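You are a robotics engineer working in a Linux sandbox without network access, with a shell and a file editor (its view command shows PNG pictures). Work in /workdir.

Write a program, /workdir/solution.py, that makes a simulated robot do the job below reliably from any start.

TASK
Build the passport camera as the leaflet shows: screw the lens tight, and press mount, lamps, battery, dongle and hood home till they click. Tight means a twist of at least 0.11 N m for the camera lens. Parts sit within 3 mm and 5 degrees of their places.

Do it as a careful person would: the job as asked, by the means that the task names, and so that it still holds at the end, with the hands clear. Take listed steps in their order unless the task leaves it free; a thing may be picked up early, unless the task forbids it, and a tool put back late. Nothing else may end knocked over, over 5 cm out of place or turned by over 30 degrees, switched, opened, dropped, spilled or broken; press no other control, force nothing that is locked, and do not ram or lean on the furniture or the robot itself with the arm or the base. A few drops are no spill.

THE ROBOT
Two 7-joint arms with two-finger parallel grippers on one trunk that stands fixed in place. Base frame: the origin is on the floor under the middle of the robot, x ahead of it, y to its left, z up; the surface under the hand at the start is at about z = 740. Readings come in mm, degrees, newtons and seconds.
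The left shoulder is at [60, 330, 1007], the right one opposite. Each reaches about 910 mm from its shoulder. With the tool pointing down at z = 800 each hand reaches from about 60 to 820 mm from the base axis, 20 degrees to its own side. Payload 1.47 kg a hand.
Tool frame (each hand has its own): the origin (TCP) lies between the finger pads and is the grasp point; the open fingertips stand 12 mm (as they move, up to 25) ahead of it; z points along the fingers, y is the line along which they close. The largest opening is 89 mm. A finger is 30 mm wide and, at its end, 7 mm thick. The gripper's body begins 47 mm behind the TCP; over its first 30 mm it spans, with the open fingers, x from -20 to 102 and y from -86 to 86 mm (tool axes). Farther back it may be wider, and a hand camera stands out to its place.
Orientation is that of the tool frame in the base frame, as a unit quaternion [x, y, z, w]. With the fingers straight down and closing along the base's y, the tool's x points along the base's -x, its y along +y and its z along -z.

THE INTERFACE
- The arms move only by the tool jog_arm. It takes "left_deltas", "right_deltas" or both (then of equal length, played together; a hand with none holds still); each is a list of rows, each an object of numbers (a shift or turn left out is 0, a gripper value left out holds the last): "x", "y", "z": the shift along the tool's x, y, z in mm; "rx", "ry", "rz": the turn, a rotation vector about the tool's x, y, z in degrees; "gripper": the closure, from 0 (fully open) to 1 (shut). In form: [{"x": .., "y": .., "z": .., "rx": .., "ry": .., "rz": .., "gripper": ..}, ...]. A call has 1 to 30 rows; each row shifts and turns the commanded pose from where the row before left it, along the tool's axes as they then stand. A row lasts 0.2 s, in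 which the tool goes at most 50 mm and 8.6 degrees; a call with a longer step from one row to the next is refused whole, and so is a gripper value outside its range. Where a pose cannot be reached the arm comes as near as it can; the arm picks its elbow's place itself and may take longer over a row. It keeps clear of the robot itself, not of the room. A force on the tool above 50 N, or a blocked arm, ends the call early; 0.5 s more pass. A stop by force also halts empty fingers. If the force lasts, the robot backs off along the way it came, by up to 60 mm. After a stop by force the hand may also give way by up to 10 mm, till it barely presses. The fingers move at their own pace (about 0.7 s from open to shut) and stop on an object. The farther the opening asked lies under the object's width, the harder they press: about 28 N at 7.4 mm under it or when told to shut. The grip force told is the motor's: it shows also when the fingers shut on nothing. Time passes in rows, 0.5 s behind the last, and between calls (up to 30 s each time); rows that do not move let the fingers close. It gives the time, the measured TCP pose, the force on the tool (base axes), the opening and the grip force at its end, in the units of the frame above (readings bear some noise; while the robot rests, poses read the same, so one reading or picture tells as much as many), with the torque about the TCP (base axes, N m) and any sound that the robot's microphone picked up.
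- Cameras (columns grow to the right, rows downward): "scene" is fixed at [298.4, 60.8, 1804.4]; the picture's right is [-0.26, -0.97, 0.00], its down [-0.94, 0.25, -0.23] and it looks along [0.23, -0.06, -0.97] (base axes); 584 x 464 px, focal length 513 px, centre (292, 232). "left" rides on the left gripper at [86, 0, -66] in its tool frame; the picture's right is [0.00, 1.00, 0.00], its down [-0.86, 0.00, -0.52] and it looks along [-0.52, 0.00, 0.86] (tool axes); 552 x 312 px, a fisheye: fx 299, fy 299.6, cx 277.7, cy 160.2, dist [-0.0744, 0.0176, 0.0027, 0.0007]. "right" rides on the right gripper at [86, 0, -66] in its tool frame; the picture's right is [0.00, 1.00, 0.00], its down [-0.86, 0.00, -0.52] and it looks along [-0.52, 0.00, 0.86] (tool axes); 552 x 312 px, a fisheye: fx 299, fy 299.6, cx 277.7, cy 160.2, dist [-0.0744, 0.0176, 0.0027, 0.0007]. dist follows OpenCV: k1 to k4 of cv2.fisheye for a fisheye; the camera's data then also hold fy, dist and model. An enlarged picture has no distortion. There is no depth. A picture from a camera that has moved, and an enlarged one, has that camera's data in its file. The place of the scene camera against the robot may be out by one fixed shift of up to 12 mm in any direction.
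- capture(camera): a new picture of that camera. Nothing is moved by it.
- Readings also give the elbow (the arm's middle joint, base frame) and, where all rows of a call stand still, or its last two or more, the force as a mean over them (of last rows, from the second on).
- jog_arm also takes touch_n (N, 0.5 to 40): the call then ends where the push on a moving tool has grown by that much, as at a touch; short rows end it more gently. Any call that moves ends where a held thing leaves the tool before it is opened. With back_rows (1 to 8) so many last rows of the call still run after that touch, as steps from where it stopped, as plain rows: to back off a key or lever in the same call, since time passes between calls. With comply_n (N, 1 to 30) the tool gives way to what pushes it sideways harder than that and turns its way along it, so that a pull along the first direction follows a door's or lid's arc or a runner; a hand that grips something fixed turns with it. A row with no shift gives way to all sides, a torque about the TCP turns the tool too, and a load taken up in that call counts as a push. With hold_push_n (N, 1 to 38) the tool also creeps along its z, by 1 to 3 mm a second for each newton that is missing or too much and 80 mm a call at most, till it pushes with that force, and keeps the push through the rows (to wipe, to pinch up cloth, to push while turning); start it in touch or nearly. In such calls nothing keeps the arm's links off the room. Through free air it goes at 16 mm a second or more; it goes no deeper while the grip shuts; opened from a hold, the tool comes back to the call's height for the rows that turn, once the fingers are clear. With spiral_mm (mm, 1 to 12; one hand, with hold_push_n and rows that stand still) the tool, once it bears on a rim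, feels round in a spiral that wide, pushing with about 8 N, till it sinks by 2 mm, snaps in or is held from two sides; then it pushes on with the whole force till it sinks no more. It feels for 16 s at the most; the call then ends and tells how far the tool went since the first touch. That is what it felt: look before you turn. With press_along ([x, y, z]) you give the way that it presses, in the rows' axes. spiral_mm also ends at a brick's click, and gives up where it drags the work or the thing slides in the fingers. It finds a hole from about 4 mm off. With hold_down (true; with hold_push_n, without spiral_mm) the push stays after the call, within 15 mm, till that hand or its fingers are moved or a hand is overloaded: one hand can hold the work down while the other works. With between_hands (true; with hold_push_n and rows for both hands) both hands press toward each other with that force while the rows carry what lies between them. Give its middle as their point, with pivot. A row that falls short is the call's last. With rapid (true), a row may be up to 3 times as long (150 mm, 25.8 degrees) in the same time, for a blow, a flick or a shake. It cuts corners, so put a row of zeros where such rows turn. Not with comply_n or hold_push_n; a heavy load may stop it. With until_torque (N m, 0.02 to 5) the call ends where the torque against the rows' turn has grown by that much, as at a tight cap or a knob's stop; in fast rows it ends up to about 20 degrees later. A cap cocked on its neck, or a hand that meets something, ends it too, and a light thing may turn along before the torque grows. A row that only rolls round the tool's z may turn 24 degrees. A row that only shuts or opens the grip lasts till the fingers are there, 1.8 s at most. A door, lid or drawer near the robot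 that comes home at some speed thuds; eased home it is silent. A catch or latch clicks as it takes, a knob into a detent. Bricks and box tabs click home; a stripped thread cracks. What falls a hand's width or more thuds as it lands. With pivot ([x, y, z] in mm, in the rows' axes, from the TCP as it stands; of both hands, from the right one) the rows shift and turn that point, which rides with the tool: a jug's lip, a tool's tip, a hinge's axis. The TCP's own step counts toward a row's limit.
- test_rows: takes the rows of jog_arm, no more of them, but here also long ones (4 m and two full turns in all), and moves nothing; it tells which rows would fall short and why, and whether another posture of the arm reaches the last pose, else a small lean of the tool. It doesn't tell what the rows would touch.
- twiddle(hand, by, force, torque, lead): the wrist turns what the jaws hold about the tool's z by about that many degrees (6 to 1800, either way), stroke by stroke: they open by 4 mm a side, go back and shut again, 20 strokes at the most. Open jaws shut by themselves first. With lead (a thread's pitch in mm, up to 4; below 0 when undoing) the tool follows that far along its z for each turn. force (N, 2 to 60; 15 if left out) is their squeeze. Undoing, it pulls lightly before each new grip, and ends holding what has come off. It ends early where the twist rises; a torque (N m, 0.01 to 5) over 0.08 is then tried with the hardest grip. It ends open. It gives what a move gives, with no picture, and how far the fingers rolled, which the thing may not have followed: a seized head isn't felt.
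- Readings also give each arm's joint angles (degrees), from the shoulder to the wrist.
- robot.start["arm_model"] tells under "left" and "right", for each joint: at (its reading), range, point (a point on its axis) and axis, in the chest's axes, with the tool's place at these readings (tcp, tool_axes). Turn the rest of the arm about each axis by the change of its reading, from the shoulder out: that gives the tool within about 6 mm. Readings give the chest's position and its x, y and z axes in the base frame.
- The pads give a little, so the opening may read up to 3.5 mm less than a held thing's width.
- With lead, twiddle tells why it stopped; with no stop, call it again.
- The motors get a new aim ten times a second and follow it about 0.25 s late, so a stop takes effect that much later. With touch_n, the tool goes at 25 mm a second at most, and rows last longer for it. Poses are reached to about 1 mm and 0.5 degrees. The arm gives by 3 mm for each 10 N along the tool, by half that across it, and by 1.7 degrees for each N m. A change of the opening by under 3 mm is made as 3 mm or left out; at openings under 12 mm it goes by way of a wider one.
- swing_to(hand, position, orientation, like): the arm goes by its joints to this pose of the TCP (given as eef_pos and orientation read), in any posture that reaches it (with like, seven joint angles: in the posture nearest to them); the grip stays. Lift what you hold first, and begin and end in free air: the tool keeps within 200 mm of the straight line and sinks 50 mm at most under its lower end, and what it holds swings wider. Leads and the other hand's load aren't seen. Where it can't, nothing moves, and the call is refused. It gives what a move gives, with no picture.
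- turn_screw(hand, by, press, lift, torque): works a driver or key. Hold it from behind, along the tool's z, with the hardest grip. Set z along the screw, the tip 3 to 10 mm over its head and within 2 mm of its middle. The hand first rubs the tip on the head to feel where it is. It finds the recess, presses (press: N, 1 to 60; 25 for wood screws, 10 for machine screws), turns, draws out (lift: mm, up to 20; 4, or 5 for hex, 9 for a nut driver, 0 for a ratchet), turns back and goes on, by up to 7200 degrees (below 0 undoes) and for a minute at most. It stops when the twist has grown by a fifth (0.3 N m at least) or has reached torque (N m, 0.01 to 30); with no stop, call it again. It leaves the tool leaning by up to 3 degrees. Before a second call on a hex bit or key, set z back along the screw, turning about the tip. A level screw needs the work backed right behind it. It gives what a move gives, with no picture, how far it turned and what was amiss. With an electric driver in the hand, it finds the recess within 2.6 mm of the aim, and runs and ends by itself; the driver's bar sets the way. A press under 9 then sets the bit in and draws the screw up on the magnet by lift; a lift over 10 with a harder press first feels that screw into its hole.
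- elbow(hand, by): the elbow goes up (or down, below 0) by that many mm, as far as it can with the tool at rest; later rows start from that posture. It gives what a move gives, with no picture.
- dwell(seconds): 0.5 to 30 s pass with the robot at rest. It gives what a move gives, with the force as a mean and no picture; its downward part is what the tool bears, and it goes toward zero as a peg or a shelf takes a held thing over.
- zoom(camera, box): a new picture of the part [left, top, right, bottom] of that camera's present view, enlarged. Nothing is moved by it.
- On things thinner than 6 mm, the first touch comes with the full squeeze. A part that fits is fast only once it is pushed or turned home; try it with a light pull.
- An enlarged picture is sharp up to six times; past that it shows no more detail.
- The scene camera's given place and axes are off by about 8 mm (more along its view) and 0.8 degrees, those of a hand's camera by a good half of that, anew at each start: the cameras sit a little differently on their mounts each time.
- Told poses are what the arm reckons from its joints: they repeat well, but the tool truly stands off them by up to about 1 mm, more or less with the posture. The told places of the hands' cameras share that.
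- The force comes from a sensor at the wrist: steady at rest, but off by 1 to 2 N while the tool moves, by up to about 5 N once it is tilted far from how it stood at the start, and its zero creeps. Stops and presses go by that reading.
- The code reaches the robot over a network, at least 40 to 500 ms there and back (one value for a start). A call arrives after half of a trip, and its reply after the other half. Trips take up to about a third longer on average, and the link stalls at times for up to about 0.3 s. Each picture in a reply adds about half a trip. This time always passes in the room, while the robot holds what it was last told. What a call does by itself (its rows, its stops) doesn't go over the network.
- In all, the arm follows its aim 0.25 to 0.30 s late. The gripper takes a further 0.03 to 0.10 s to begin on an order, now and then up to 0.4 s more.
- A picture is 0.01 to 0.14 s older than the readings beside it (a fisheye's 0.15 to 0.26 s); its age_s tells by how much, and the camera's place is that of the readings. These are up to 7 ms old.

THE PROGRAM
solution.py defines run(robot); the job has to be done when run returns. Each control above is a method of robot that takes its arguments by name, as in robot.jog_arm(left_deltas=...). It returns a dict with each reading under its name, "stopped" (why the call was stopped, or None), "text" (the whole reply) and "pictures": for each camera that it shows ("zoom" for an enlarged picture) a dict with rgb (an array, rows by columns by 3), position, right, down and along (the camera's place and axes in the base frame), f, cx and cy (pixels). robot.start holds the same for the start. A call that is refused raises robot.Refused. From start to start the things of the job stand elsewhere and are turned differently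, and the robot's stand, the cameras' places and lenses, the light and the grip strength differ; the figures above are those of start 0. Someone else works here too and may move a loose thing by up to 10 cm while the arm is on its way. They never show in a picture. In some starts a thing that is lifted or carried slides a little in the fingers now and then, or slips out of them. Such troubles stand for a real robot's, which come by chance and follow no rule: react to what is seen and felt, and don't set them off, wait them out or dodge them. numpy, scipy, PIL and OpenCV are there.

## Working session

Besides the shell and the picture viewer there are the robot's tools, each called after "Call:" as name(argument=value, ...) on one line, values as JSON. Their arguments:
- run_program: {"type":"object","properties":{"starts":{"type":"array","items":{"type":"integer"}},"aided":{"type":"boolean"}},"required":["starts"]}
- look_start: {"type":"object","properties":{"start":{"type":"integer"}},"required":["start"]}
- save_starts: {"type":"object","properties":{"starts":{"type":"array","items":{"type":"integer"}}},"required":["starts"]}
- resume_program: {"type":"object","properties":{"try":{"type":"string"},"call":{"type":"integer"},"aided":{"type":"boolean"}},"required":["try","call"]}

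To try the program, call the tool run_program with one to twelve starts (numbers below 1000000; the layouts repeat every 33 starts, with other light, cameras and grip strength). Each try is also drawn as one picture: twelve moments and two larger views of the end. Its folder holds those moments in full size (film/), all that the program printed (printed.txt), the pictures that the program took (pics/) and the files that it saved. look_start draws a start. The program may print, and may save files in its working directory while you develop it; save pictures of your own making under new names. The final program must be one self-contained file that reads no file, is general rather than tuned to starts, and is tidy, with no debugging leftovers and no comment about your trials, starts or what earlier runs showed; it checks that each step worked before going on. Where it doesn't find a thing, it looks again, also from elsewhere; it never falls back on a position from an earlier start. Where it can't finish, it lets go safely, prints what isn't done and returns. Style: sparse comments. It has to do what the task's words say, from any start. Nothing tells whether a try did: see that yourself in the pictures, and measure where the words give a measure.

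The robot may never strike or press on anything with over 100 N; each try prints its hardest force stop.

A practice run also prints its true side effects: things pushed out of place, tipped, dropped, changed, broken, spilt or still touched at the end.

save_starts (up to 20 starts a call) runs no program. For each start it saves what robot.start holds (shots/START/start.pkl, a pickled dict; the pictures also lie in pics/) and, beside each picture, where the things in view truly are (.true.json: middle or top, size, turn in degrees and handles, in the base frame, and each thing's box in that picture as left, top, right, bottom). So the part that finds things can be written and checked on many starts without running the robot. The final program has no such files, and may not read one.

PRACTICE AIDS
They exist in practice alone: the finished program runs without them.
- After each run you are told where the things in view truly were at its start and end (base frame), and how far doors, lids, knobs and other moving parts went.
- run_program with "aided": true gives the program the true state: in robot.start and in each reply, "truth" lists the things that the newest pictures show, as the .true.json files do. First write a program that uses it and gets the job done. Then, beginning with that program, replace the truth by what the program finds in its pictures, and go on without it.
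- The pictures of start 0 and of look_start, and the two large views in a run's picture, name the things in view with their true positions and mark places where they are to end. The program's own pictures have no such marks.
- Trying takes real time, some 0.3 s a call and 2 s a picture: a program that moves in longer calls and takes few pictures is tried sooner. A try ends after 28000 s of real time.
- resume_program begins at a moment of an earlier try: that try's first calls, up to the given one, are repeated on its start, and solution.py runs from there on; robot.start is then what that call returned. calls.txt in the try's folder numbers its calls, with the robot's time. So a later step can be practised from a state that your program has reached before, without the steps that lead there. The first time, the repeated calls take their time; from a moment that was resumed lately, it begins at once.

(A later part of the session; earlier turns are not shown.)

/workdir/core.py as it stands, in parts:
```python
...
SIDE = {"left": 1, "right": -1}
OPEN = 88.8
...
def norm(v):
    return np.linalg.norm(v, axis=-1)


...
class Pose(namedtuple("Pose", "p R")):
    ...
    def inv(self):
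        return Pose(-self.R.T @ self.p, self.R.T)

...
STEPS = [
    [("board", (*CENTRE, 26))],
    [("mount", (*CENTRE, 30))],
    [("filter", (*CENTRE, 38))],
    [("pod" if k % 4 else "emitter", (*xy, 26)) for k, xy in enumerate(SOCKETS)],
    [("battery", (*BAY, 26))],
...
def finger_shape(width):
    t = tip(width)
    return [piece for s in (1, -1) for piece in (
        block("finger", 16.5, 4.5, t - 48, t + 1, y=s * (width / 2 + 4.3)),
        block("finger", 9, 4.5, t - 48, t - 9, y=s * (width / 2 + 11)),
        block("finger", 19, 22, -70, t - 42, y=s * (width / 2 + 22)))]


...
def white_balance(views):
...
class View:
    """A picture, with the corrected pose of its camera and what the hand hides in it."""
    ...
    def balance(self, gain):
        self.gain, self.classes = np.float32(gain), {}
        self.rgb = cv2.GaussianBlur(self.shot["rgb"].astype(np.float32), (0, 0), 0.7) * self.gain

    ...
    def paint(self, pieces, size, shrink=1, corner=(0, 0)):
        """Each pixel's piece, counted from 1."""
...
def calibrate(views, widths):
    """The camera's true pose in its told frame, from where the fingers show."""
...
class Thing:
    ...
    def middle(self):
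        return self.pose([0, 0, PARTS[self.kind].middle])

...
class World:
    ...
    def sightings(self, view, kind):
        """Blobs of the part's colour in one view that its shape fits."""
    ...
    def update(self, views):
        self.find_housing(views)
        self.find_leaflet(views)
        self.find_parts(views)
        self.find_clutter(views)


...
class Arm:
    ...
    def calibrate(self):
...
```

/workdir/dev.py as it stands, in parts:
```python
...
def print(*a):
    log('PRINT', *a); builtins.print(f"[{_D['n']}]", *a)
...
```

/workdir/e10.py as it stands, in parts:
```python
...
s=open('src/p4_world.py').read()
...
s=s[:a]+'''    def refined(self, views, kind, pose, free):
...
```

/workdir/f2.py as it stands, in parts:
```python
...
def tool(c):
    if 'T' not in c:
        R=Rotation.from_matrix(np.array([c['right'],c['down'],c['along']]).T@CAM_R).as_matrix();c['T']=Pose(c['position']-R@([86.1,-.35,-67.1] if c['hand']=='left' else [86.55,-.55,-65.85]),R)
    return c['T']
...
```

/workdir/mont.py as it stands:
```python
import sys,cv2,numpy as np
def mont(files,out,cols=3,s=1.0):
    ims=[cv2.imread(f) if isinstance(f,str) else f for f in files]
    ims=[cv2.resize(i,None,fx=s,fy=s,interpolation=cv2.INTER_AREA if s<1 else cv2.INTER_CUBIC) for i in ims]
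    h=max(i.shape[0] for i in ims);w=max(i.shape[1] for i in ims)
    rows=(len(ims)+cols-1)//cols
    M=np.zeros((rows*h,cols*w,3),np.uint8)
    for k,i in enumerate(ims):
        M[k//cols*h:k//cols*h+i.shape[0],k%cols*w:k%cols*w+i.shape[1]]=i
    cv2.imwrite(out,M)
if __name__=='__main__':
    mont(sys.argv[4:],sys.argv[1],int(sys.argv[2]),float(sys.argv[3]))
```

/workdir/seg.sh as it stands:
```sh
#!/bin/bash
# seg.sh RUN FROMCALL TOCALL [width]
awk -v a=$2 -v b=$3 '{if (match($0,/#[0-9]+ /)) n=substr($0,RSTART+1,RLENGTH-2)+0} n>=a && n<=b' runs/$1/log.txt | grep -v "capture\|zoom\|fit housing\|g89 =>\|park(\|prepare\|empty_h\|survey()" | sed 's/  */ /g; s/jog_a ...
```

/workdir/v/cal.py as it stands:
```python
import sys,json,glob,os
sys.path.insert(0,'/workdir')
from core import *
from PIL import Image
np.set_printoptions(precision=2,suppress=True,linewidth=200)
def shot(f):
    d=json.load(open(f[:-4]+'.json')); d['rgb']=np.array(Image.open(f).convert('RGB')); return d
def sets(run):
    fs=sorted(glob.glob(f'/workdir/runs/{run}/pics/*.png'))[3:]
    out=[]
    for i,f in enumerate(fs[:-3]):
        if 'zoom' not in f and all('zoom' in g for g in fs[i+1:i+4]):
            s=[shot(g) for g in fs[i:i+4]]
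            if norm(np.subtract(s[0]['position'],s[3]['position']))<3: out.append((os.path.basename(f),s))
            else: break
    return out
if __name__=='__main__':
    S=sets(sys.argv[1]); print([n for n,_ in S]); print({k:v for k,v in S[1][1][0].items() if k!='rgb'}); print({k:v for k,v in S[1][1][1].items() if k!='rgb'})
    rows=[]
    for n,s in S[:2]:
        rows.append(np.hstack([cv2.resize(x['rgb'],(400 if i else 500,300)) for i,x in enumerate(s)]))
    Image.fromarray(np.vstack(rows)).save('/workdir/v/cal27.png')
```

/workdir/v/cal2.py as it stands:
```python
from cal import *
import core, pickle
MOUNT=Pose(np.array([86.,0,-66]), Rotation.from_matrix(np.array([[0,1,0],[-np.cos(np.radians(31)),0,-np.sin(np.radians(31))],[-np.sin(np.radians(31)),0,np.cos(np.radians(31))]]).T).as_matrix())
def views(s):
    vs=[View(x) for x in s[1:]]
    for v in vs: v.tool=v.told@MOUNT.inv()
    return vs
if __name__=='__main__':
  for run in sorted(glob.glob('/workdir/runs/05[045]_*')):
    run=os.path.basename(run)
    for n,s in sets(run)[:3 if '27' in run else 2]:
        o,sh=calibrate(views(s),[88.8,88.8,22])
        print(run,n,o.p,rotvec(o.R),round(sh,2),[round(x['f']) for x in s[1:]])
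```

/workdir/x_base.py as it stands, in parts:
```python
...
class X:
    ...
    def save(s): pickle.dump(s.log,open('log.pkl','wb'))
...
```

```bash
cd /workdir && ./seg.sh 057_start32 350 400 220; echo; ./seg.sh 057_start27 55 75 200; cat rp.py | head -50
```

```text
 #350 735s R 5r P=2 => <704.1,-45.1,813.4 y15 p7> w0.0 F[1.2, 1.7, 4.0] 
 #351 737s R 5r => <702.9,-46.7,835.4 y15 p7> w0.0 F[-0.3, 0.4, -0.5] 
 -> 0 
 ==== DONE battery TRUE [693.0, -49.0, 777.0] yaw97.0 tilt0 z[766.0, 788.0] want [692.8 -48.7 766. ] TRUE [653.0, 35.0, 760.0] yaw-83.0 tilt0 z[740.0, 781.0]
 ==== INSTALL dongle [ 88. -45. 26.] after call 351
 take( dongle<891.2,-337.2,746.0 yaw-150.0 z0.000> (88.00 -45.00 26))
 choose -> (None False) 
 #352 738s R 2r => <702.7,-46.1,850.9 y15 p7> w0.0 F[-0.3, 0.3, 0.0] 
 #353 743s R 21r g40 => <875.4,-310.5,839.0 y-0 p30> w39.9 F[-0.4, 0.5, -0.3] 
 examine( R dongle<891.2,-337.2,746.0 yaw-150.0 z0.000>)
 -> False dongle<893.6,-336.2,746.0 yaw-142.3 z0.000>TRUE [879.0, -319.0, 746.0] yaw-143.0 tilt90 z[740.0, 752.0] cpu1.6
 choose -> (None False) 
 choose -> (None False) 
 drag( dongle<893.6,-336.2,746.0 yaw-142.3 z0.000>)
 #355 748s R 9r g0 => <870.6,-311.0,795.4 y-0 p38> w0.0 F[-0.2, 0.4, -0.3] 
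 #356 751s R 16r T=4.00 => <870.8,-311.1,779.9 y-0 p38> w0.0 F[-0.4, 0.3, 0.7] 12 : TOUCH
 !! MOVED signing dongle [879.0, -319.0, 746.0] yaw-143.0 -> [919.0, -319.0, 746.0] yaw-143.0 tilt90
 #357 754s R 12r P=4 => <910.8,-311.3,779.9 y-0 p38> w0.0 F[0.1, 0.5, 5.1] 
 #358 756s R 5r => <909.9,-311.5,809.2 y-0 p38> w0.0 F[-0.3, 0.3, -0.1] 
 SETBACK in take: there was no room to take the dongle
 PRINT Looking again: there was no room to take the dongle
 #359 758s R 5r => <909.8,-311.4,834.9 y-0 p38> w0.0 F[-0.4, 0.4, -0.1] 
 #367 775s R 28r => <519.6,-281.0,999.3 y-0 p-0> w0.0 F[-0.5, 0.4, -0.3] 
 #368 776s R swing_to position=(520.00 -280.00 1000.00) => <520.0,-280.1,1000.3 y-0 p0> w0.0 F[-0.4, 0.6, -0.2] J[ 2 -2 4 114 0 68 6] 
 -> None housing <655.5,33.8,740.0 yaw-83.2 z1.000> loose hoo(682,418):1.03 len(606,454):0.76 don(910,-309):0.58 clutter 151 cpu3.4
 ==== INSTALL dongle [ 88. -45. 26.] after call 375
 take( dongle<926.4,-337.0,749.3 yaw120.0 z0.000> (88.00 -45.00 26))
 choose -> (None False) 
 #376 796s R 27r g40 => <907.2,-309.1,841.8 y0 p38> w39.5 F[-0.5, 0.6, 0.1] 
 examine( R dongle<926.4,-337.0,749.3 yaw120.0 z0.000>)
 -> False dongle<931.5,-336.9,745.9 yaw-142.4 z-0.000>TRUE [918.0, -319.0, 746.0] yaw-143.0 tilt90 z[740.0, 752.0] cpu1.6
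 choose -> (None False) 
 choose -> (None False) 
 drag( dongle<931.5,-336.9,745.9 yaw-142.4 z-0.000>)
 #378 800s R 6r g0 => <908.8,-311.4,795.5 y0 p38> w0.0 F[-0.3, 0.2, 0.0] 
 #379 803s R 16r T=4.00 => <909.8,-311.6,779.9 y0 p38> w0.0 F[-0.3, 0.3, 0.8] 12 : TOUCH
 !! MOVED signing dongle [919.0, -319.0, 746.0] yaw-143.0 -> [925.0, -319.0, 746.0] yaw-143.0 tilt90
 #380 804s R 12r P=4 => <915.8,-311.8,779.8 y0 p38> w0.0 F[-1.3, 0.7, 4.2] right hand out of reach, approached as far as the arm can: row 3 (row 3: the arm is stretched; short by 2.0 mm and 0.0 degrees)
 #381 806s R 5r => <916.6,-311.6,811.2 y0 p38> w0.0 F[-0.3, 0.3, -0.2] 
 SETBACK in take: there was no room to take the dongle
 PRINT Looking again: there was no room to take the dongle
 #382 808s R 5r => <916.3,-311.7,836.0 y0 p38> w0.0 F[-0.5, 0.4, -0.1] 
 #390 824s L 25r => <330.4,530.4,960.1 y30 p-0> w88.9 F[1.3, 0.6, 1.0] 
 #391 830s R 28r => <520.1,-280.1,1000.0 y-0 p0> w0.0 F[-0.5, 0.5, 0.1] 
 #392 831s R swing_to position=(520.00 -280.00 1000.00) => <519.9,-280.0,1000.1 y-0 p0> w0.0 F[-0.3, 0.3, 0.1] J[ 7 -2 0 114 0 68 7] 
 -> None housing <653.7,35.5,740.0 yaw-83.0 z1.000> loose hoo(681,415):1.06 len(605,455):0.48 don(917,-308):0.41 clutter 169 cpu3.5
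 ==== INSTALL dongle [ 88. -45. 26.] after call 399
 take( dongle<932.8,-336.0,749.3 yaw120.0 z0.000> (88.00 -45.00 26))
 choose -> (None False) 
 SETBACK in take: the dongle is out of reach
 PRINT Looking again: the dongle is out of reach
 #400 850s R 25r => <329.7,-530.3,959.1 y-30 p0> w88.9 F[-0.2, 0.4, 0.0] 

 #55 115s L 2r => <593.2,-42.6,822.6 y-60 p0> w22.0 F[0.3, -0.2, 0.3] 
 #56 120s L 22r T=4.00 => <593.3,-42.5,795.4 y-60 p0> w22.0 F[-0.1, 0.0, 0.8] 21 : TOUCH
 #57 122s L 5r P=5 => <593.3,-42.6,795.4 y-60 p0> w22.0 F[-0.5, 0.6, 5.4] 
 #58 124s L 5r P=2 => <593.2,-42.5,795.4 y-60 p0> w22.0 F[-0.5, 0.6, 2.8] 
 #59 126s L 5r => <593.1,-42.2,826.2 y-60 p0> w22.0 F[0.1, 0.2, 0.0] 
 -> 0.26 
 ==== DONE board TRUE [594.0, -42.0, 772.0] yaw-84.0 tilt0 z[766.0, 777.0] want [593.6 -42.4 766. ] TRUE [598.0, -71.0, 760.0] yaw-84.0 tilt0 z[740.0, 781.0]
 ==== INSTALL mount [-30. 0. 30.] after call 59
 take( mount<813.7,318.8,740.0 yaw30.0 z1.000> (-30.00 0.00 30))
 choose -> (Plan(6.6 l <814.0,319.0,768.2 y30 p22> w52 o66 -> <593.6,-42.4,770.0 yaw-83.8 z1.000>) True) 
 #60 130s L 18r g66 => <813.4,319.4,820.0 y30 p22> w65.5 F[-0.1, 0.5, 0.0] 
 examine( L mount<813.7,318.8,740.0 yaw30.0 z1.000>)
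 #62 134s L 11r => <813.5,319.3,820.5 y-25 p22> w65.5 F[0.0, 0.2, 0.2] 
 #64 140s L 17r => <813.4,319.4,819.7 y60 p22> w65.5 F[0.0, 0.4, -0.5] 
 !! MOVED lens mount [813.0, 322.0, 747.0] yaw-151.0 -> [766.0, 345.0, 747.0] yaw-153.0 tilt0
 -> True mount<814.1,318.9,739.4 yaw28.4 z1.000>TRUE [766.0, 345.0, 747.0] yaw-153.0 tilt0 z[740.0, 754.0] cpu5.6
 choose -> (Plan(5.8 l <814.4,319.1,767.6 y28 p22> w52 o66 -> <593.6,-42.4,770.0 yaw-83.8 z1.000>) True) 
 #66 147s L 9r g66 => <814.9,319.0,817.7 y28 p22> w65.5 F[0.0, 0.6, -0.3] 
 #67 151s L 14r T=5 => <815.2,319.1,771.8 y28 p22> w65.5 F[0.6, 0.2, 0.7] 14 : TOUCH
 SETBACK in take: the fingers met something over the mount
 PRINT Looking again: the fingers met something over the mount
 #68 153s L 5r => <814.7,318.8,796.6 y28 p22> w65.5 F[0.4, 0.3, -0.3] 
 #69 156s L 10r => <814.7,318.6,1029.9 y28 p22> w65.5 F[0.0, -0.1, -0.4] 
# offline replay helpers
import os,sys,glob,pickle
src=open('core.py').read()+open('dev.py').read().replace("open('log.txt', 'w')","sys.stdout").replace("open('recs.pkl', 'wb')","open(os.devnull,'wb')")
exec(compile(src,'all','exec'),globals())
from mont import mont
def recs(run,name=None):
    d=sorted(glob.glob(f'runs/{run}*'))[0]
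    if not os.path.exists(d+'/recs.pkl'): return [r for r in pickle.load(open(d+'/log.pkl','rb'))['recs'] if name in(None,r['name'])]
    f=open(d+'/recs.pkl','rb');out=[]
    while 1:
        try: r=pickle.load(f)
        except Exception: return out
        if name in(None,r['name']): out.append(r)
def show(v,items=(),s=1):
    im=np.clip(v.shot['rgb'][...,::-1],0,255).astype(np.uint8);im=cv2.resize(im,None,fx=s,fy=s,interpolation=cv2.INTER_CUBIC).copy()
    for P in items:
        for u in (v.project(P)+.5)*s-.5: cv2.circle(im,(int(u[0]*8),int(u[1]*8)),8,(255,0,255),-1,cv2.LINE_AA,3)
    return im
def edges_of(v,kind,pose,**k): return pose(outline(v,SHAPES[kind],pose,**k)[0])
```

```bash
cd /workdir/v && cat > rs.py <<'E'
from cal2 import *
class FA:
    def __init__(s,hand): s.hand=hand; s.shoulder=np.array([60.,330*SIDE[hand],1007]); s.failed=[]; s.width=OPEN
    def reluctance(s,pose): return 0
def surveys(run):
    S=sets(run); off={('left' if 'left' in n else 'right'):calibrate(views(s),[88.8,88.8,22])[0] for n,s in S[:2]}
    fs=[f for f in sorted(glob.glob(f'/workdir/runs/{run}/pics/*.png'),key=lambda f:int(os.path.basename(f).split('_')[0]))[3:] if 'zoom' not in f][2:]
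    gain={}; out=[]
    for i in range(0,len(fs)-5,6):
        vs=[]
        for h,g in (('left',fs[i:i+3]),('right',fs[i+3:i+6])):
            own=[]
            for f in g:
                assert h in f
                v=View(shot(f),off[h]); v.tool=v.told@MOUNT.inv(); v.front=[(l,v.tool(p)) for l,p in finger_shape(OPEN)]; v.name=os.path.basename(f); own.append(v)
            gain.setdefault(h,white_balance(own))
            for v in own: v.balance(gain[h])
            vs+=own
        out.append(vs)
    return out
if __name__=='__main__':
    SV=surveys('056_start27'); w=World(); w.update(SV[0]); ims=[]
    print(len(SV),w.housing.p)
    w.seated=[s for st in STEPS[:4] for s in st if norm(w.housing(s[1])[:2]-[535,-47])>20]
    for vs in SV[3:]:
        w.update(vs); L=w.leaflet[0][1]
        print(vs[0].name,[(t.kind,t.middle[:2].round(),round(t.score,2)) for t in w.loose if t.kind=='pod'],'leaflet corners',L[[0,4,8,12],:2].round().tolist())
        print('    ',[(v.name[:5],t.middle[:2].round().tolist(),round(float(t.score),2)) for v in vs for t in w.sightings(v,'pod')])
    for v in SV[-1][3:]+SV[-2][3:]:
        im=v.shot['rgb'].copy(); m=v.paint(w.leaflet,tuple(v.size))>0
        c,_=cv2.findContours(np.uint8(m),cv2.RETR_EXTERNAL,cv2.CHAIN_APPROX_NONE); cv2.drawContours(im,c,-1,(255,0,255),1); ims.append(im)
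    Image.fromarray(np.vstack([np.hstack(ims[:3]),np.hstack(ims[3:])])).save('s27.png')
E
python rs.py
```

```text
10 [597.76 -71.98 740.  ]
292_left.png [('pod', array([ 515., -280.]), np.float64(1.1))] leaflet corners [[964.0, 112.0], [784.0, 112.0], [784.0, -328.0], [964.0, -328.0]]
     [('292_l', [733.0, 563.0], -0.55), ('292_l', [661.0, -91.0], -0.1), ('292_l', [715.0, -345.0], -0.38), ('292_l', [655.0, 523.0], -0.4), ('292_l', [654.0, 584.0], -0.6), ('292_l', [589.0, 190.0], -0.47), ('292_l', [582.0, 111.0], -0.41), ('292_l', [561.0, 159.0], -0.26), ('292_l', [546.0, 102.0], -0.39), ('292_l', [592.0, 522.0], -0.28), ('292_l', [563.0, 570.0], -0.29), ('292_l', [534.0, 503.0], -0.19), ('292_l', [503.0, -54.0], -0.18), ('292_l', [517.0, -281.0], 0.44), ('292_l', [469.0, 523.0], -0.48), ('292_l', [414.0, -461.0], 0.24), ('292_l', [390.0, 522.0], -0.34), ('292_l', [324.0, 552.0], -0.44), ('292_l', [299.0, 521.0], -0.4), ('294_l', [849.0, 522.0], -0.43), ('294_l', [819.0, 620.0], -0.51), ('294_l', [797.0, 524.0], -0.38), ('294_l', [788.0, 558.0], -0.41), ('294_l', [752.0, 563.0], -0.39), ('294_l', [713.0, 111.0], 0.31), ('294_l', [718.0, -350.0], -0.29), ('294_l', [637.0, 554.0], -0.23), ('294_l', [590.0, 200.0], -0.41), ('294_l', [577.0, 122.0], -0.6), ('294_l', [574.0, 100.0], -0.56), ('294_l', [574.0, 159.0], -0.12), ('294_l', [562.0, 207.0], -0.36), ('294_l', [543.0, 101.0], -0.38), ('294_l', [514.0, -284.0], 0.31), ('294_l', [487.0, 555.0], -0.48), ('294_l', [412.0, 524.0], -0.36), ('296_l', [944.0, 522.0], -0.46), ('296_l', [956.0, 601.0], -0.65), ('296_l', [917.0, 561.0], -0.21), ('296_l', [839.0, 522.0], -0.6), ('296_l', [824.0, 588.0], -0.5), ('296_l', [783.0, 534.0], -0.21), ('296_l', [779.0, 5.0], -0.07), ('296_l', [741.0, 517.0], -0.21), ('296_l', [719.0, -352.0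], -0.14), ('296_l', [715.0, 99.0], -0.07), ('296_l', [650.0, 520.0], -0.24), ('296_l', [567.0, 520.0], -0.4), ('296_l', [538.0, 601.0], -0.48), ('296_l', [579.0, 218.0], -0.5), ('296_l', [570.0, 115.0], -0.49), ('296_l', [576.0, 206.0], -0.59), ('296_l', [562.0, 161.0], -0.47), ('296_l', [511.0, -285.0], 0.39), ('296_l', [576.0, 181.0], -0.57), ('300_r', [698.0, -378.0], -0.22), ('300_r', [795.0, 572.0], -0.72), ('300_r', [581.0, 98.0], -0.49), ('300_r', [591.0, 212.0], -0.51), ('300_r', [560.0, 154.0], -0.43), ('300_r', [557.0, 211.0], -0.5), ('300_r', [557.0, -333.0], -0.05), ('300_r', [517.0, -280.0], 0.7), ('300_r', [415.0, -461.0], 0.46), ('302_r', [970.0, 535.0], -0.63), ('302_r', [737.0, -244.0], -0.02), ('302_r', [699.0, -347.0], -0.03), ('302_r', [575.0, 155.0], -0.41), ('302_r', [555.0, 102.0], -0.47), ('302_r', [557.0, -334.0], 0.04), ('302_r', [515.0, -280.0], 0.74), ('304_r', [720.0, -348.0], -0.04), ('304_r', [593.0, 207.0], -0.54), ('304_r', [574.0, 151.0], -0.34)]
375_left.png [('pod', array([563.,  76.]), np.float64(0.22))] leaflet corners [[964.0, 112.0], [784.0, 112.0], [784.0, -324.0], [964.0, -324.0]]
     [('375_l', [693.0, 524.0], -0.34), ('375_l', [690.0, 591.0], -0.03), ('375_l', [649.0, 607.0], -0.47), ('375_l', [695.0, -373.0], -0.35), ('375_l', [588.0, 180.0], -0.43), ('375_l', [575.0, 100.0], -0.31), ('375_l', [563.0, 162.0], -0.1), ('375_l', [563.0, 76.0], 0.22), ('375_l', [577.0, 524.0], -0.18), ('375_l', [548.0, 102.0], -0.26), ('375_l', [532.0, 70.0], -0.35), ('375_l', [502.0, 170.0], -0.07), ('375_l', [501.0, 63.0], -0.28), ('375_l', [515.0, 523.0], -0.19), ('375_l', [461.0, 523.0], -0.11), ('375_l', [454.0, 569.0], -0.43), ('375_l', [417.0, 523.0], -0.12), ('375_l', [398.0, 551.0], -0.34), ('375_l', [359.0, 576.0], -0.41), ('375_l', [355.0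, 523.0], -0.2), ('375_l', [322.0, 560.0], -0.34), ('377_l', [877.0, 630.0], -0.41), ('377_l', [792.0, 524.0], -0.29), ('377_l', [712.0, 106.0], 0.21), ('377_l', [698.0, 525.0], -0.18), ('377_l', [670.0, 524.0], -0.2), ('377_l', [629.0, 525.0], -0.2), ('377_l', [598.0, 524.0], -0.19), ('377_l', [583.0, 198.0], -0.62), ('377_l', [581.0, 618.0], -0.17), ('377_l', [577.0, 119.0], -0.52), ('377_l', [562.0, 161.0], -0.15), ('377_l', [553.0, 546.0], -0.26), ('377_l', [553.0, 223.0], -0.43), ('377_l', [555.0, 102.0], -0.34), ('377_l', [519.0, 560.0], -0.31), ('377_l', [470.0, 605.0], -0.31), ('377_l', [449.0, 558.0], -0.33), ('377_l', [404.0, 601.0], -0.39), ('379_l', [969.0, 523.0], -0.38), ('379_l', [922.0, 590.0], -0.42), ('379_l', [886.0, 524.0], -0.26), ('379_l', [828.0, 524.0], -0.24), ('379_l', [828.0, 591.0], -0.41), ('379_l', [774.0, 605.0], -0.73), ('379_l', [751.0, 522.0], -0.17), ('379_l', [741.0, 572.0], -0.37), ('379_l', [719.0, 79.0], -0.15), ('379_l', [723.0, 521.0], -0.02), ('379_l', [696.0, -354.0], -0.31), ('379_l', [717.0, 108.0], 0.49), ('379_l', [703.0, 523.0], -0.18), ('379_l', [633.0, 522.0], -0.17), ('379_l', [626.0, 617.0], -0.53), ('379_l', [605.0, 522.0], -0.18), ('379_l', [561.0, 576.0], -0.48), ('379_l', [587.0, 192.0], -0.43), ('379_l', [580.0, 111.0], -0.4), ('379_l', [573.0, 162.0], -0.32), ('379_l', [519.0, 556.0], -0.43), ('379_l', [553.0, 212.0], -0.39), ('379_l', [545.0, 115.0], -0.45), ('384_r', [555.0, -334.0], -0.37), ('384_r', [560.0, 151.0], -0.47), ('386_r', [697.0, -345.0], 0.04), ('386_r', [718.0, -382.0], -0.04), ('386_r', [577.0, 149.0], -0.51), ('386_r', [558.0, -333.0], 0.11), ('388_r', [745.0, -265.0], -0.43), ('388_r', [734.0, -262.0], -0.55), ('388_r', [698.0, -381.0], 0.01), ('388_r', [577.0, 151.0], -0.43)]
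396_left.png [('pod', array([779.,  15.]), np.float64(0.15))] leaflet corners [[964.0, 112.0], [784.0, 112.0], [784.0, -328.0], [964.0, -328.0]]
     [('396_l', [758.0, 623.0], -0.29), ('396_l', [697.0, -372.0], -0.4), ('396_l', [670.0, 562.0], -0.35), ('396_l', [649.0, 609.0], -0.5), ('396_l', [589.0, 197.0], -0.43), ('396_l', [582.0, 118.0], -0.46), ('396_l', [581.0, 98.0], -0.4), ('396_l', [562.0, 159.0], -0.18), ('396_l', [553.0, 73.0], -0.08), ('396_l', [549.0, 129.0], -0.4), ('396_l', [547.0, 103.0], -0.31), ('396_l', [548.0, 543.0], -0.21), ('396_l', [503.0, 46.0], -0.16), ('396_l', [394.0, 552.0], -0.46), ('396_l', [334.0, 523.0], -0.27), ('396_l', [304.0, 523.0], -0.39), ('398_l', [835.0, 520.0], -0.27), ('398_l', [776.0, 522.0], -0.23), ('398_l', [780.0, 596.0], -0.44), ('398_l', [724.0, 81.0], -0.67), ('398_l', [714.0, 109.0], 0.52), ('398_l', [698.0, 522.0], -0.22), ('398_l', [718.0, -347.0], -0.32), ('398_l', [632.0, 521.0], -0.15), ('398_l', [597.0, 518.0], -0.25), ('398_l', [608.0, 575.0], -0.13), ('398_l', [585.0, 516.0], -0.17), ('398_l', [585.0, 218.0], -0.66), ('398_l', [578.0, 98.0], -0.17), ('398_l', [574.0, 161.0], -0.14), ('398_l', [561.0, 195.0], -0.38), ('398_l', [541.0, 579.0], -0.39), ('398_l', [546.0, 522.0], -0.15), ('398_l', [554.0, 101.0], -0.38), ('398_l', [498.0, 578.0], -0.4), ('398_l', [464.0, 562.0], -0.43), ('398_l', [468.0, 525.0], -0.25), ('398_l', [419.0, 550.0], -0.39), ('400_l', [950.0, 543.0], -0.37), ('400_l', [920.0, 591.0], -0.61), ('400_l', [861.0, 555.0], -0.61), ('400_l', [840.0, 546.0], -0.61), ('400_l', [840.0, 620.0], -0.72), ('400_l', [817.0, 548.0], -0.11), ('400_l', [787.0, 555.0], -0.16), ('400_l', [779.0, 15.0], 0.15), ('400_l', [729.0, 515.0], -0.26), ('400_l', [718.0, -350.0], -0.25), ('400_l', [720.0, 83.0], -0.57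), ('400_l', [718.0, 110.0], 0.0), ('400_l', [698.0, 523.0], -0.76), ('400_l', [665.0, 614.0], -0.23), ('400_l', [669.0, 540.0], -0.59), ('400_l', [632.0, 540.0], -0.45), ('400_l', [585.0, 519.0], -0.35), ('400_l', [588.0, 199.0], -0.4), ('400_l', [582.0, 129.0], -0.42), ('400_l', [574.0, 158.0], -0.26), ('400_l', [552.0, 194.0], -0.47), ('400_l', [570.0, 120.0], -0.52), ('400_l', [544.0, 101.0], -0.51), ('404_r', [714.0, -345.0], -0.16), ('404_r', [697.0, -379.0], -0.25), ('404_r', [803.0, 544.0], -0.81), ('404_r', [571.0, 99.0], -0.51), ('404_r', [560.0, 152.0], -0.42), ('404_r', [557.0, -333.0], 0.07), ('404_r', [467.0, 201.0], -0.14), ('406_r', [726.0, -269.0], 0.11), ('406_r', [719.0, -346.0], -0.04), ('406_r', [699.0, -382.0], -0.05), ('406_r', [577.0, 154.0], -0.43), ('406_r', [556.0, 101.0], -0.47), ('406_r', [557.0, -334.0], 0.1), ('409_r', [739.0, -235.0], 0.1), ('409_r', [731.0, -237.0], 0.31), ('409_r', [719.0, -348.0], -0.0), ('409_r', [593.0, 207.0], -0.54), ('409_r', [577.0, 152.0], -0.51)]
421_left.png [('pod', array([ 865., -345.]), np.float64(0.71))] leaflet corners [[964.0, 112.0], [784.0, 112.0], [784.0, -324.0], [964.0, -324.0]]
     [('421_l', [714.0, -347.0], -0.0), ('421_l', [589.0, 217.0], -0.53), ('421_l', [590.0, 535.0], -0.29), ('421_l', [583.0, 111.0], -0.46), ('421_l', [562.0, 162.0], -0.24), ('421_l', [545.0, 103.0], -0.41), ('421_l', [557.0, 524.0], -0.29), ('421_l', [510.0, 527.0], -0.28), ('421_l', [481.0, 546.0], -0.27), ('421_l', [444.0, 546.0], -0.27), ('421_l', [388.0, 547.0], -0.25), ('421_l', [338.0, 558.0], -0.33), ('421_l', [314.0, 559.0], -0.41), ('421_l', [303.0, 599.0], -0.29), ('421_l', [283.0, 546.0], -0.39), ('423_l', [805.0, 525.0], -0.23), ('423_l', [776.0, 563.0], -0.38), ('423_l', [713.0, 107.0], -0.2), ('423_l', [683.0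, 565.0], -0.31), ('423_l', [673.0, 525.0], -0.14), ('423_l', [651.0, 565.0], -0.3), ('423_l', [629.0, 525.0], -0.16), ('423_l', [608.0, 570.0], -0.32), ('423_l', [580.0, 218.0], -0.34), ('423_l', [598.0, 599.0], -0.28), ('423_l', [572.0, 99.0], -0.38), ('423_l', [574.0, 158.0], -0.08), ('423_l', [561.0, 218.0], -0.64), ('423_l', [549.0, 101.0], -0.37), ('423_l', [549.0, 555.0], -0.27), ('423_l', [539.0, 597.0], -0.17), ('423_l', [521.0, 526.0], -0.13), ('423_l', [513.0, 562.0], -0.29), ('425_l', [950.0, 522.0], -0.31), ('425_l', [918.0, 615.0], -0.44), ('425_l', [859.0, 524.0], -0.26), ('425_l', [766.0, 524.0], -0.2), ('425_l', [729.0, 523.0], -0.18), ('425_l', [716.0, 107.0], 0.47), ('425_l', [710.0, 524.0], -0.14), ('425_l', [622.0, 563.0], -0.28), ('425_l', [588.0, 546.0], -0.22), ('425_l', [574.0, 163.0], -0.25), ('425_l', [553.0, 220.0], -0.37), ('429_r', [555.0, -333.0], -0.32), ('429_r', [574.0, 157.0], -0.52), ('431_r', [697.0, -347.0], 0.03), ('431_r', [716.0, -384.0], -0.0), ('431_r', [575.0, 149.0], -0.55), ('431_r', [557.0, -333.0], 0.12), ('433_r', [865.0, -345.0], 0.71), ('433_r', [720.0, -346.0], 0.07), ('433_r', [577.0, 150.0], -0.53), ('433_r', [559.0, -335.0], 0.0)]
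436_left.png [('pod', array([ 715., -348.]), np.float64(0.18))] leaflet corners [[964.0, 112.0], [784.0, 112.0], [784.0, -328.0], [964.0, -328.0]]
     [('436_l', [746.0, 563.0], -0.58), ('436_l', [715.0, -348.0], 0.16), ('436_l', [670.0, 538.0], -0.61), ('436_l', [650.0, 587.0], -0.1), ('436_l', [589.0, 216.0], -0.48), ('436_l', [581.0, 108.0], -0.41), ('436_l', [581.0, 108.0], -0.41), ('436_l', [562.0, 160.0], -0.24), ('436_l', [556.0, 219.0], -0.48), ('436_l', [555.0, 192.0], -0.52), ('436_l', [594.0, 524.0], -0.33), ('436_l', [547.0, 107.0], -0.48), ('436_l', [563.0, 568.0], -0.23), ('436_l', [531.0, 518.0], -0.45), ('436_l', [502.0, -48.0], -0.07), ('436_l', [463.0, 520.0], -0.48), ('436_l', [393.0, 522.0], -0.37), ('436_l', [346.0, 600.0], -0.49), ('436_l', [309.0, 522.0], -0.41), ('438_l', [912.0, 617.0], -0.58), ('438_l', [833.0, 606.0], -0.51), ('438_l', [809.0, 525.0], -0.42), ('438_l', [767.0, 558.0], -0.54), ('438_l', [714.0, 110.0], 0.21), ('438_l', [725.0, 543.0], -0.13), ('438_l', [684.0, 556.0], -0.28), ('438_l', [716.0, -349.0], -0.31), ('438_l', [655.0, 522.0], -0.43), ('438_l', [592.0, 209.0], -0.42), ('438_l', [576.0, 553.0], -0.59), ('438_l', [577.0, 129.0], -0.6), ('438_l', [574.0, 101.0], -0.59), ('438_l', [574.0, 160.0], -0.17), ('438_l', [553.0, 209.0], -0.36), ('438_l', [556.0, 126.0], -0.39), ('438_l', [477.0, 525.0], -0.39), ('438_l', [421.0, 525.0], -0.29), ('441_l', [978.0, 587.0], -0.61), ('441_l', [919.0, 571.0], -0.53), ('441_l', [864.0, 521.0], -0.5), ('441_l', [834.0, 523.0], -0.53), ('441_l', [833.0, 597.0], -0.65), ('441_l', [783.0, 524.0], -0.77), ('441_l', [782.0, 20.0], -0.04), ('441_l', [745.0, 559.0], -0.48), ('441_l', [718.0, -350.0], -0.14), ('441_l', [708.0, 107.0], -0.09), ('441_l', [705.0, 110.0], -0.09), ('441_l', [661.0, 574.0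], -0.4), ('441_l', [648.0, 520.0], -0.59), ('441_l', [576.0, 602.0], -0.52), ('441_l', [578.0, 522.0], -0.35), ('441_l', [523.0, 602.0], -0.54), ('441_l', [587.0, 199.0], -0.48), ('441_l', [580.0, 99.0], -0.44), ('441_l', [572.0, 158.0], -0.33), ('441_l', [555.0, 220.0], -0.47), ('441_l', [546.0, 125.0], -0.49), ('441_l', [544.0, 102.0], -0.46), ('445_r', [698.0, -378.0], -0.21), ('445_r', [794.0, 573.0], -0.69), ('445_r', [582.0, 98.0], -0.53), ('445_r', [590.0, 210.0], -0.51), ('445_r', [560.0, 154.0], -0.47), ('445_r', [557.0, -334.0], -0.05), ('447_r', [966.0, 533.0], -0.49), ('447_r', [737.0, -244.0], 0.02), ('447_r', [699.0, -346.0], -0.02), ('447_r', [699.0, -381.0], -0.06), ('447_r', [576.0, 155.0], -0.4), ('447_r', [556.0, 102.0], -0.45), ('447_r', [558.0, -333.0], 0.04), ('449_r', [997.0, 586.0], -0.63), ('449_r', [718.0, -349.0], -0.01), ('449_r', [593.0, 210.0], -0.51), ('449_r', [576.0, 155.0], -0.37)]
460_left.png [('pod', array([ 698., -345.]), np.float64(0.06))] leaflet corners [[964.0, 112.0], [784.0, 112.0], [784.0, -324.0], [964.0, -324.0]]
     [('460_l', [662.0, 523.0], -0.26), ('460_l', [662.0, 523.0], -0.22), ('460_l', [652.0, 603.0], -0.47), ('460_l', [693.0, -371.0], -0.38), ('460_l', [582.0, 523.0], -0.14), ('460_l', [571.0, 101.0], -0.25), ('460_l', [562.0, 162.0], -0.12), ('460_l', [554.0, 198.0], -0.41), ('460_l', [582.0, 595.0], -0.53), ('460_l', [561.0, 76.0], -0.23), ('460_l', [571.0, 101.0], -0.24), ('460_l', [532.0, 522.0], -0.11), ('460_l', [522.0, 67.0], -0.16), ('460_l', [503.0, 185.0], -0.05), ('460_l', [508.0, 524.0], -0.24), ('460_l', [424.0, 521.0], -0.14), ('460_l', [379.0, 599.0], -0.44), ('460_l', [361.0, 523.0], -0.2), ('460_l', [308.0, 566.0], -0.39), ('462_l', [864.0, 616.0], -0.43), ('462_l', [826.0, 523.0], -0.26), ('462_l',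 [793.0, 524.0], -0.31), ('462_l', [715.0, 108.0], 0.12), ('462_l', [662.0, 524.0], -0.21), ('462_l', [626.0, 526.0], -0.19), ('462_l', [575.0, 160.0], -0.23), ('462_l', [571.0, 102.0], -0.31), ('462_l', [570.0, 522.0], -0.16), ('462_l', [558.0, 546.0], -0.29), ('462_l', [560.0, 208.0], -0.7), ('462_l', [555.0, 118.0], -0.4), ('462_l', [502.0, 544.0], -0.29), ('462_l', [481.0, 599.0], -0.31), ('462_l', [457.0, 576.0], -0.38), ('462_l', [411.0, 592.0], -0.43), ('464_l', [976.0, 522.0], -0.36), ('464_l', [927.0, 522.0], -0.28), ('464_l', [939.0, 572.0], -0.45), ('464_l', [873.0, 523.0], -0.26), ('464_l', [852.0, 599.0], -0.51), ('464_l', [825.0, 522.0], -0.19), ('464_l', [828.0, 592.0], -0.49), ('464_l', [789.0, 522.0], -0.19), ('464_l', [770.0, 597.0], -0.27), ('464_l', [723.0, 569.0], -0.36), ('464_l', [727.0, 519.0], -0.11), ('464_l', [727.0, 69.0], -0.65), ('464_l', [708.0, 107.0], 0.52), ('464_l', [678.0, 523.0], -0.13), ('464_l', [628.0, 616.0], -0.5), ('464_l', [593.0, 521.0], -0.18), ('464_l', [559.0, 600.0], -0.42), ('464_l', [588.0, 209.0], -0.43), ('464_l', [579.0, 113.0], -0.41), ('464_l', [535.0, 582.0], -0.4), ('464_l', [574.0, 160.0], -0.2), ('464_l', [554.0, 219.0], -0.38), ('464_l', [547.0, 128.0], -0.4), ('468_r', [555.0, -333.0], -0.4), ('468_r', [559.0, 153.0], -0.52), ('468_r', [548.0, 101.0], -0.54), ('468_r', [465.0, 199.0], -0.17), ('470_r', [698.0, -345.0], 0.06), ('470_r', [698.0, -385.0], -0.02), ('470_r', [576.0, 151.0], -0.46), ('470_r', [557.0, -332.0], 0.13), ('472_r', [744.0, -256.0], -0.03), ('472_r', [745.0, -275.0], -0.46), ('472_r', [734.0, -262.0], -0.52), ('472_r', [720.0, -380.0], -0.01), ('472_r', [577.0, 150.0], -0.51), ('472_r', [547.0, 103.0], -0.55)]
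481_left.png [('pod', array([779.,  17.]), np.float64(0.17))] leaflet corners [[964.0, 112.0], [784.0, 112.0], [784.0, -328.0], [964.0, -328.0]]
     [('481_l', [755.0, 624.0], -0.59), ('481_l', [710.0, 521.0], -0.61), ('481_l', [690.0, 551.0], -0.54), ('481_l', [696.0, -376.0], -0.38), ('481_l', [662.0, 613.0], -0.55), ('481_l', [582.0, 113.0], -0.41), ('481_l', [562.0, 160.0], -0.13), ('481_l', [571.0, 69.0], -0.11), ('481_l', [552.0, 221.0], -0.51), ('481_l', [546.0, 102.0], -0.4), ('481_l', [562.0, 520.0], -0.38), ('481_l', [503.0, 47.0], -0.1), ('481_l', [502.0, 523.0], -0.6), ('481_l', [401.0, 556.0], -0.48), ('481_l', [302.0, 523.0], -0.32), ('483_l', [874.0, 569.0], -0.37), ('483_l', [837.0, 523.0], -0.28), ('483_l', [794.0, 523.0], -0.28), ('483_l', [776.0, 596.0], -0.44), ('483_l', [715.0, 109.0], 0.43), ('483_l', [731.0, 584.0], -0.16), ('483_l', [698.0, 522.0], -0.23), ('483_l', [717.0, -352.0], -0.28), ('483_l', [610.0, 521.0], -0.14), ('483_l', [590.0, 198.0], -0.43), ('483_l', [578.0, 98.0], -0.09), ('483_l', [574.0, 158.0], -0.15), ('483_l', [559.0, 577.0], -0.47), ('483_l', [556.0, 114.0], -0.35), ('483_l', [538.0, 521.0], -0.14), ('483_l', [488.0, 612.0], -0.39), ('483_l', [497.0, 552.0], -0.39), ('483_l', [409.0, 608.0], -0.44), ('483_l', [430.0, 553.0], -0.4), ('485_l', [986.0, 600.0], -0.56), ('485_l', [955.0, 528.0], -0.3), ('485_l', [948.0, 620.0], -0.53), ('485_l', [896.0, 522.0], -0.47), ('485_l', [868.0, 555.0], -0.44), ('485_l', [844.0, 556.0], -0.42), ('485_l', [833.0, 621.0], -0.1), ('485_l', [809.0, 548.0], -0.52), ('485_l', [779.0, 17.0], 0.17), ('485_l', [719.0, -375.0], -0.27), ('485_l', [719.0, 108.0], 0.24), ('485_l', [697.0, 522.0], -0.56), ('485_l', [630.0, 546.0], -0.42), ('485_l', [566.0, 555.0], -0.45), ('485_l', [532.0, 608.0], -0.41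), ('485_l', [587.0, 202.0], -0.44), ('485_l', [580.0, 98.0], -0.47), ('485_l', [573.0, 159.0], -0.19), ('485_l', [578.0, 194.0], -0.46), ('485_l', [546.0, 119.0], -0.48), ('489_r', [699.0, -378.0], -0.22), ('489_r', [812.0, 545.0], -0.83), ('489_r', [581.0, 98.0], -0.51), ('489_r', [556.0, -333.0], 0.07), ('489_r', [561.0, 154.0], -0.45), ('489_r', [468.0, 209.0], -0.14), ('491_r', [725.0, -264.0], 0.41), ('491_r', [716.0, -343.0], -0.1), ('491_r', [698.0, -380.0], -0.04), ('491_r', [576.0, 154.0], -0.43), ('491_r', [558.0, -334.0], 0.09), ('493_r', [758.0, -236.0], -0.01), ('493_r', [731.0, -239.0], 0.08), ('493_r', [720.0, -347.0], 0.05), ('493_r', [576.0, 153.0], -0.49)]
```

View /workdir/v/s27.png

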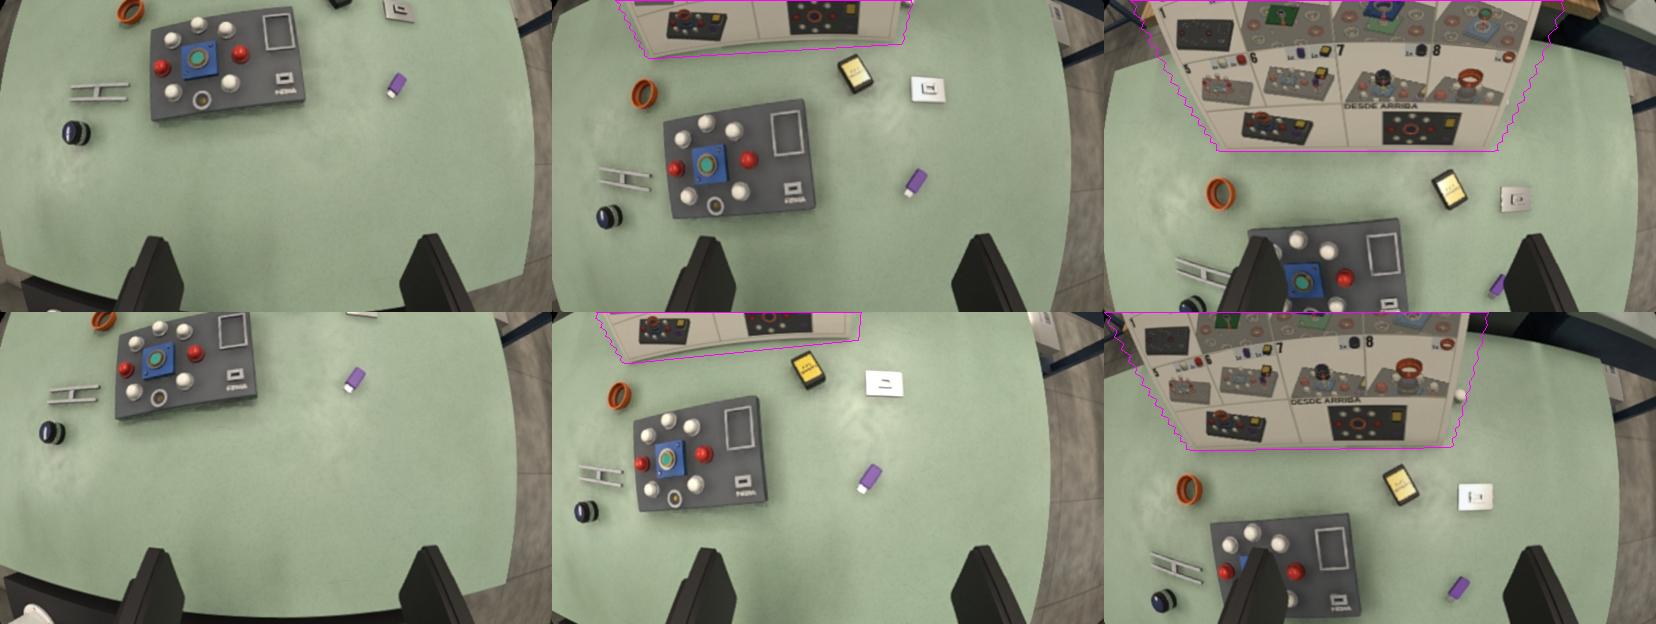

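```bash
cd /workdir/v && cat > mkworlds.py <<'E'
# worlds (first survey) of every layout that has pictures
from rs import *
import pickle,re
W={}
for d in sorted(glob.glob('/workdir/runs/0[1-5]*_start*'),reverse=True):
    run=os.path.basename(d); n=int(run.split('start')[1])%33
    if n in W or int(run[:3])<18 or 30<=int(run[:3])<50 or 50<int(run[:3])<54: continue
    try:
        S=sets(run); off={('left' if 'left' in k else 'right'):calibrate(views(s),[88.8,88.8,22])[0] for k,s in S[:2]}
        fs=[f for f in sorted(glob.glob(d+'/pics/*.png'),key=lambda f:int(os.path.basename(f).split('_')[0]))[3:] if 'zoom' not in f][2:8]
        vs=[]
        for h,g in (('left',fs[:3]),('right',fs[3:])):
            own=[]
            for f in g:
                assert h in f
                v=View(shot(f),off[h]); v.tool=v.told@MOUNT.inv(); v.front=[(l,v.tool(p)) for l,p in finger_shape(OPEN)]; own.append(v)
            g=white_balance(own)
            for v in own: v.balance(g)
            vs+=own
        w=World(); w.update(vs); W[n]=w
        L=w.leaflet[0][1]; print(n,run,len(w.loose),L[[4,8],:2].round().tolist(),'far',max((round(t.middle[0]),t.kind) for t in w.loose),flush=True)
    except Exception as e: print(run,'skip',repr(e)[:60])
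pickle.dump(W,open('worlds.pkl','wb')); print(sorted(W))
E
python mkworlds.py
```

```text
32 057_start32 15 [[782.0, 220.0], [782.0, -212.0]] far (874, 'dongle')
27 057_start27 15 [[784.0, 112.0], [784.0, -324.0]] far (818, 'pod')
31 056_start31 15 [[786.0, 172.0], [786.0, -260.0]] far (765, 'hood')
30 056_start30 15 [[776.0, 228.0], [776.0, -208.0]] far (877, 'mount')
29 055_start29 15 [[771.0, 251.0], [786.0, -181.0]] far (843, 'mount')
28 055_start28 15 [[780.0, 328.0], [780.0, -100.0]] far (872, 'dongle')
26 055_start26 15 [[776.0, 224.0], [784.0, -204.0]] far (751, 'battery')
25 055_start25 15 [[784.0, 224.0], [776.0, -212.0]] far (787, 'emitter')
24 054_start24 15 [[774.0, 219.0], [789.0, -212.0]] far (816, 'pod')
23 054_start23 15 [[786.0, 312.0], [786.0, -124.0]] far (757, 'emitter')
22 054_start22 15 [[828.0, 229.0], [836.0, -207.0]] far (846, 'filter')
21 054_start21 15 [[764.0, 198.0], [786.0, -229.0]] far (805, 'emitter')
20 054_start20 15 [[778.0, 324.0], [770.0, -115.0]] far (892, 'lens')
7 050_start7 15 [[829.0, 177.0], [837.0, -259.0]] far (763, 'lens')
5 050_start5 15 [[826.0, 180.0], [826.0, -260.0]] far (905, 'battery')
16 050_start16 15 [[782.0, 128.0], [782.0, -312.0]] far (807, 'pod')
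12 050_start12 15 [[827.0, 180.0], [834.0, -255.0]] far (795, 'pod')
1 050_start1 15 [[760.0, 227.0], [775.0, -201.0]] far (830, 'battery')
9 029_start9 15 [[778.0, 228.0], [786.0, -204.0]] far (830, 'lens')
6 029_start6 15 [[835.0, 183.0], [828.0, -253.0]] far (834, 'hood')
14 029_start14 15 [[735.0, 385.0], [727.0, -47.0]] far (866, 'pod')
3 025_start3 15 [[836.0, 471.0], [828.0, 24.0]] far (873, 'pod')
2 025_start2 15 [[780.0, 128.0], [780.0, -308.0]] far (851, 'lens')
13 024_start13 15 [[784.0, 332.0], [776.0, -104.0]] far (836, 'hood')
0 023_start0 15 [[745.0, 124.0], [776.0, -314.0]] far (802, 'mount')
19 020_start19 15 [[784.0, 332.0], [776.0, -108.0]] far (847, 'pod')
18 020_start18 15 [[816.0, 353.0], [831.0, -87.0]] far (922, 'hood')
17 020_start17 15 [[834.0, 276.0], [834.0, -160.0]] far (921, 'battery')
15 020_start15 15 [[826.0, 317.0], [834.0, -115.0]] far (820, 'emitter')
8 019_start8 15 [[758.0, 270.0], [780.0, -157.0]] far (810, 'dongle')
4 019_start4 15 [[782.0, 332.0], [774.0, -92.0]] far (883, 'hood')
11 019_start11 15 [[778.0, 328.0], [778.0, -104.0]] far (779, 'pod')
10 019_start10 15 [[785.0, 280.0], [777.0, -156.0]] far (808, 'battery')
[0, 1, 2, 3, 4, 5, 6, 7, 8, 9, 10, 11, 12, 13, 14, 15, 16, 17, 18, 19, 20, 21, 22, 23, 24, 25, 26, 27, 28, 29, 30, 31, 32]
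```

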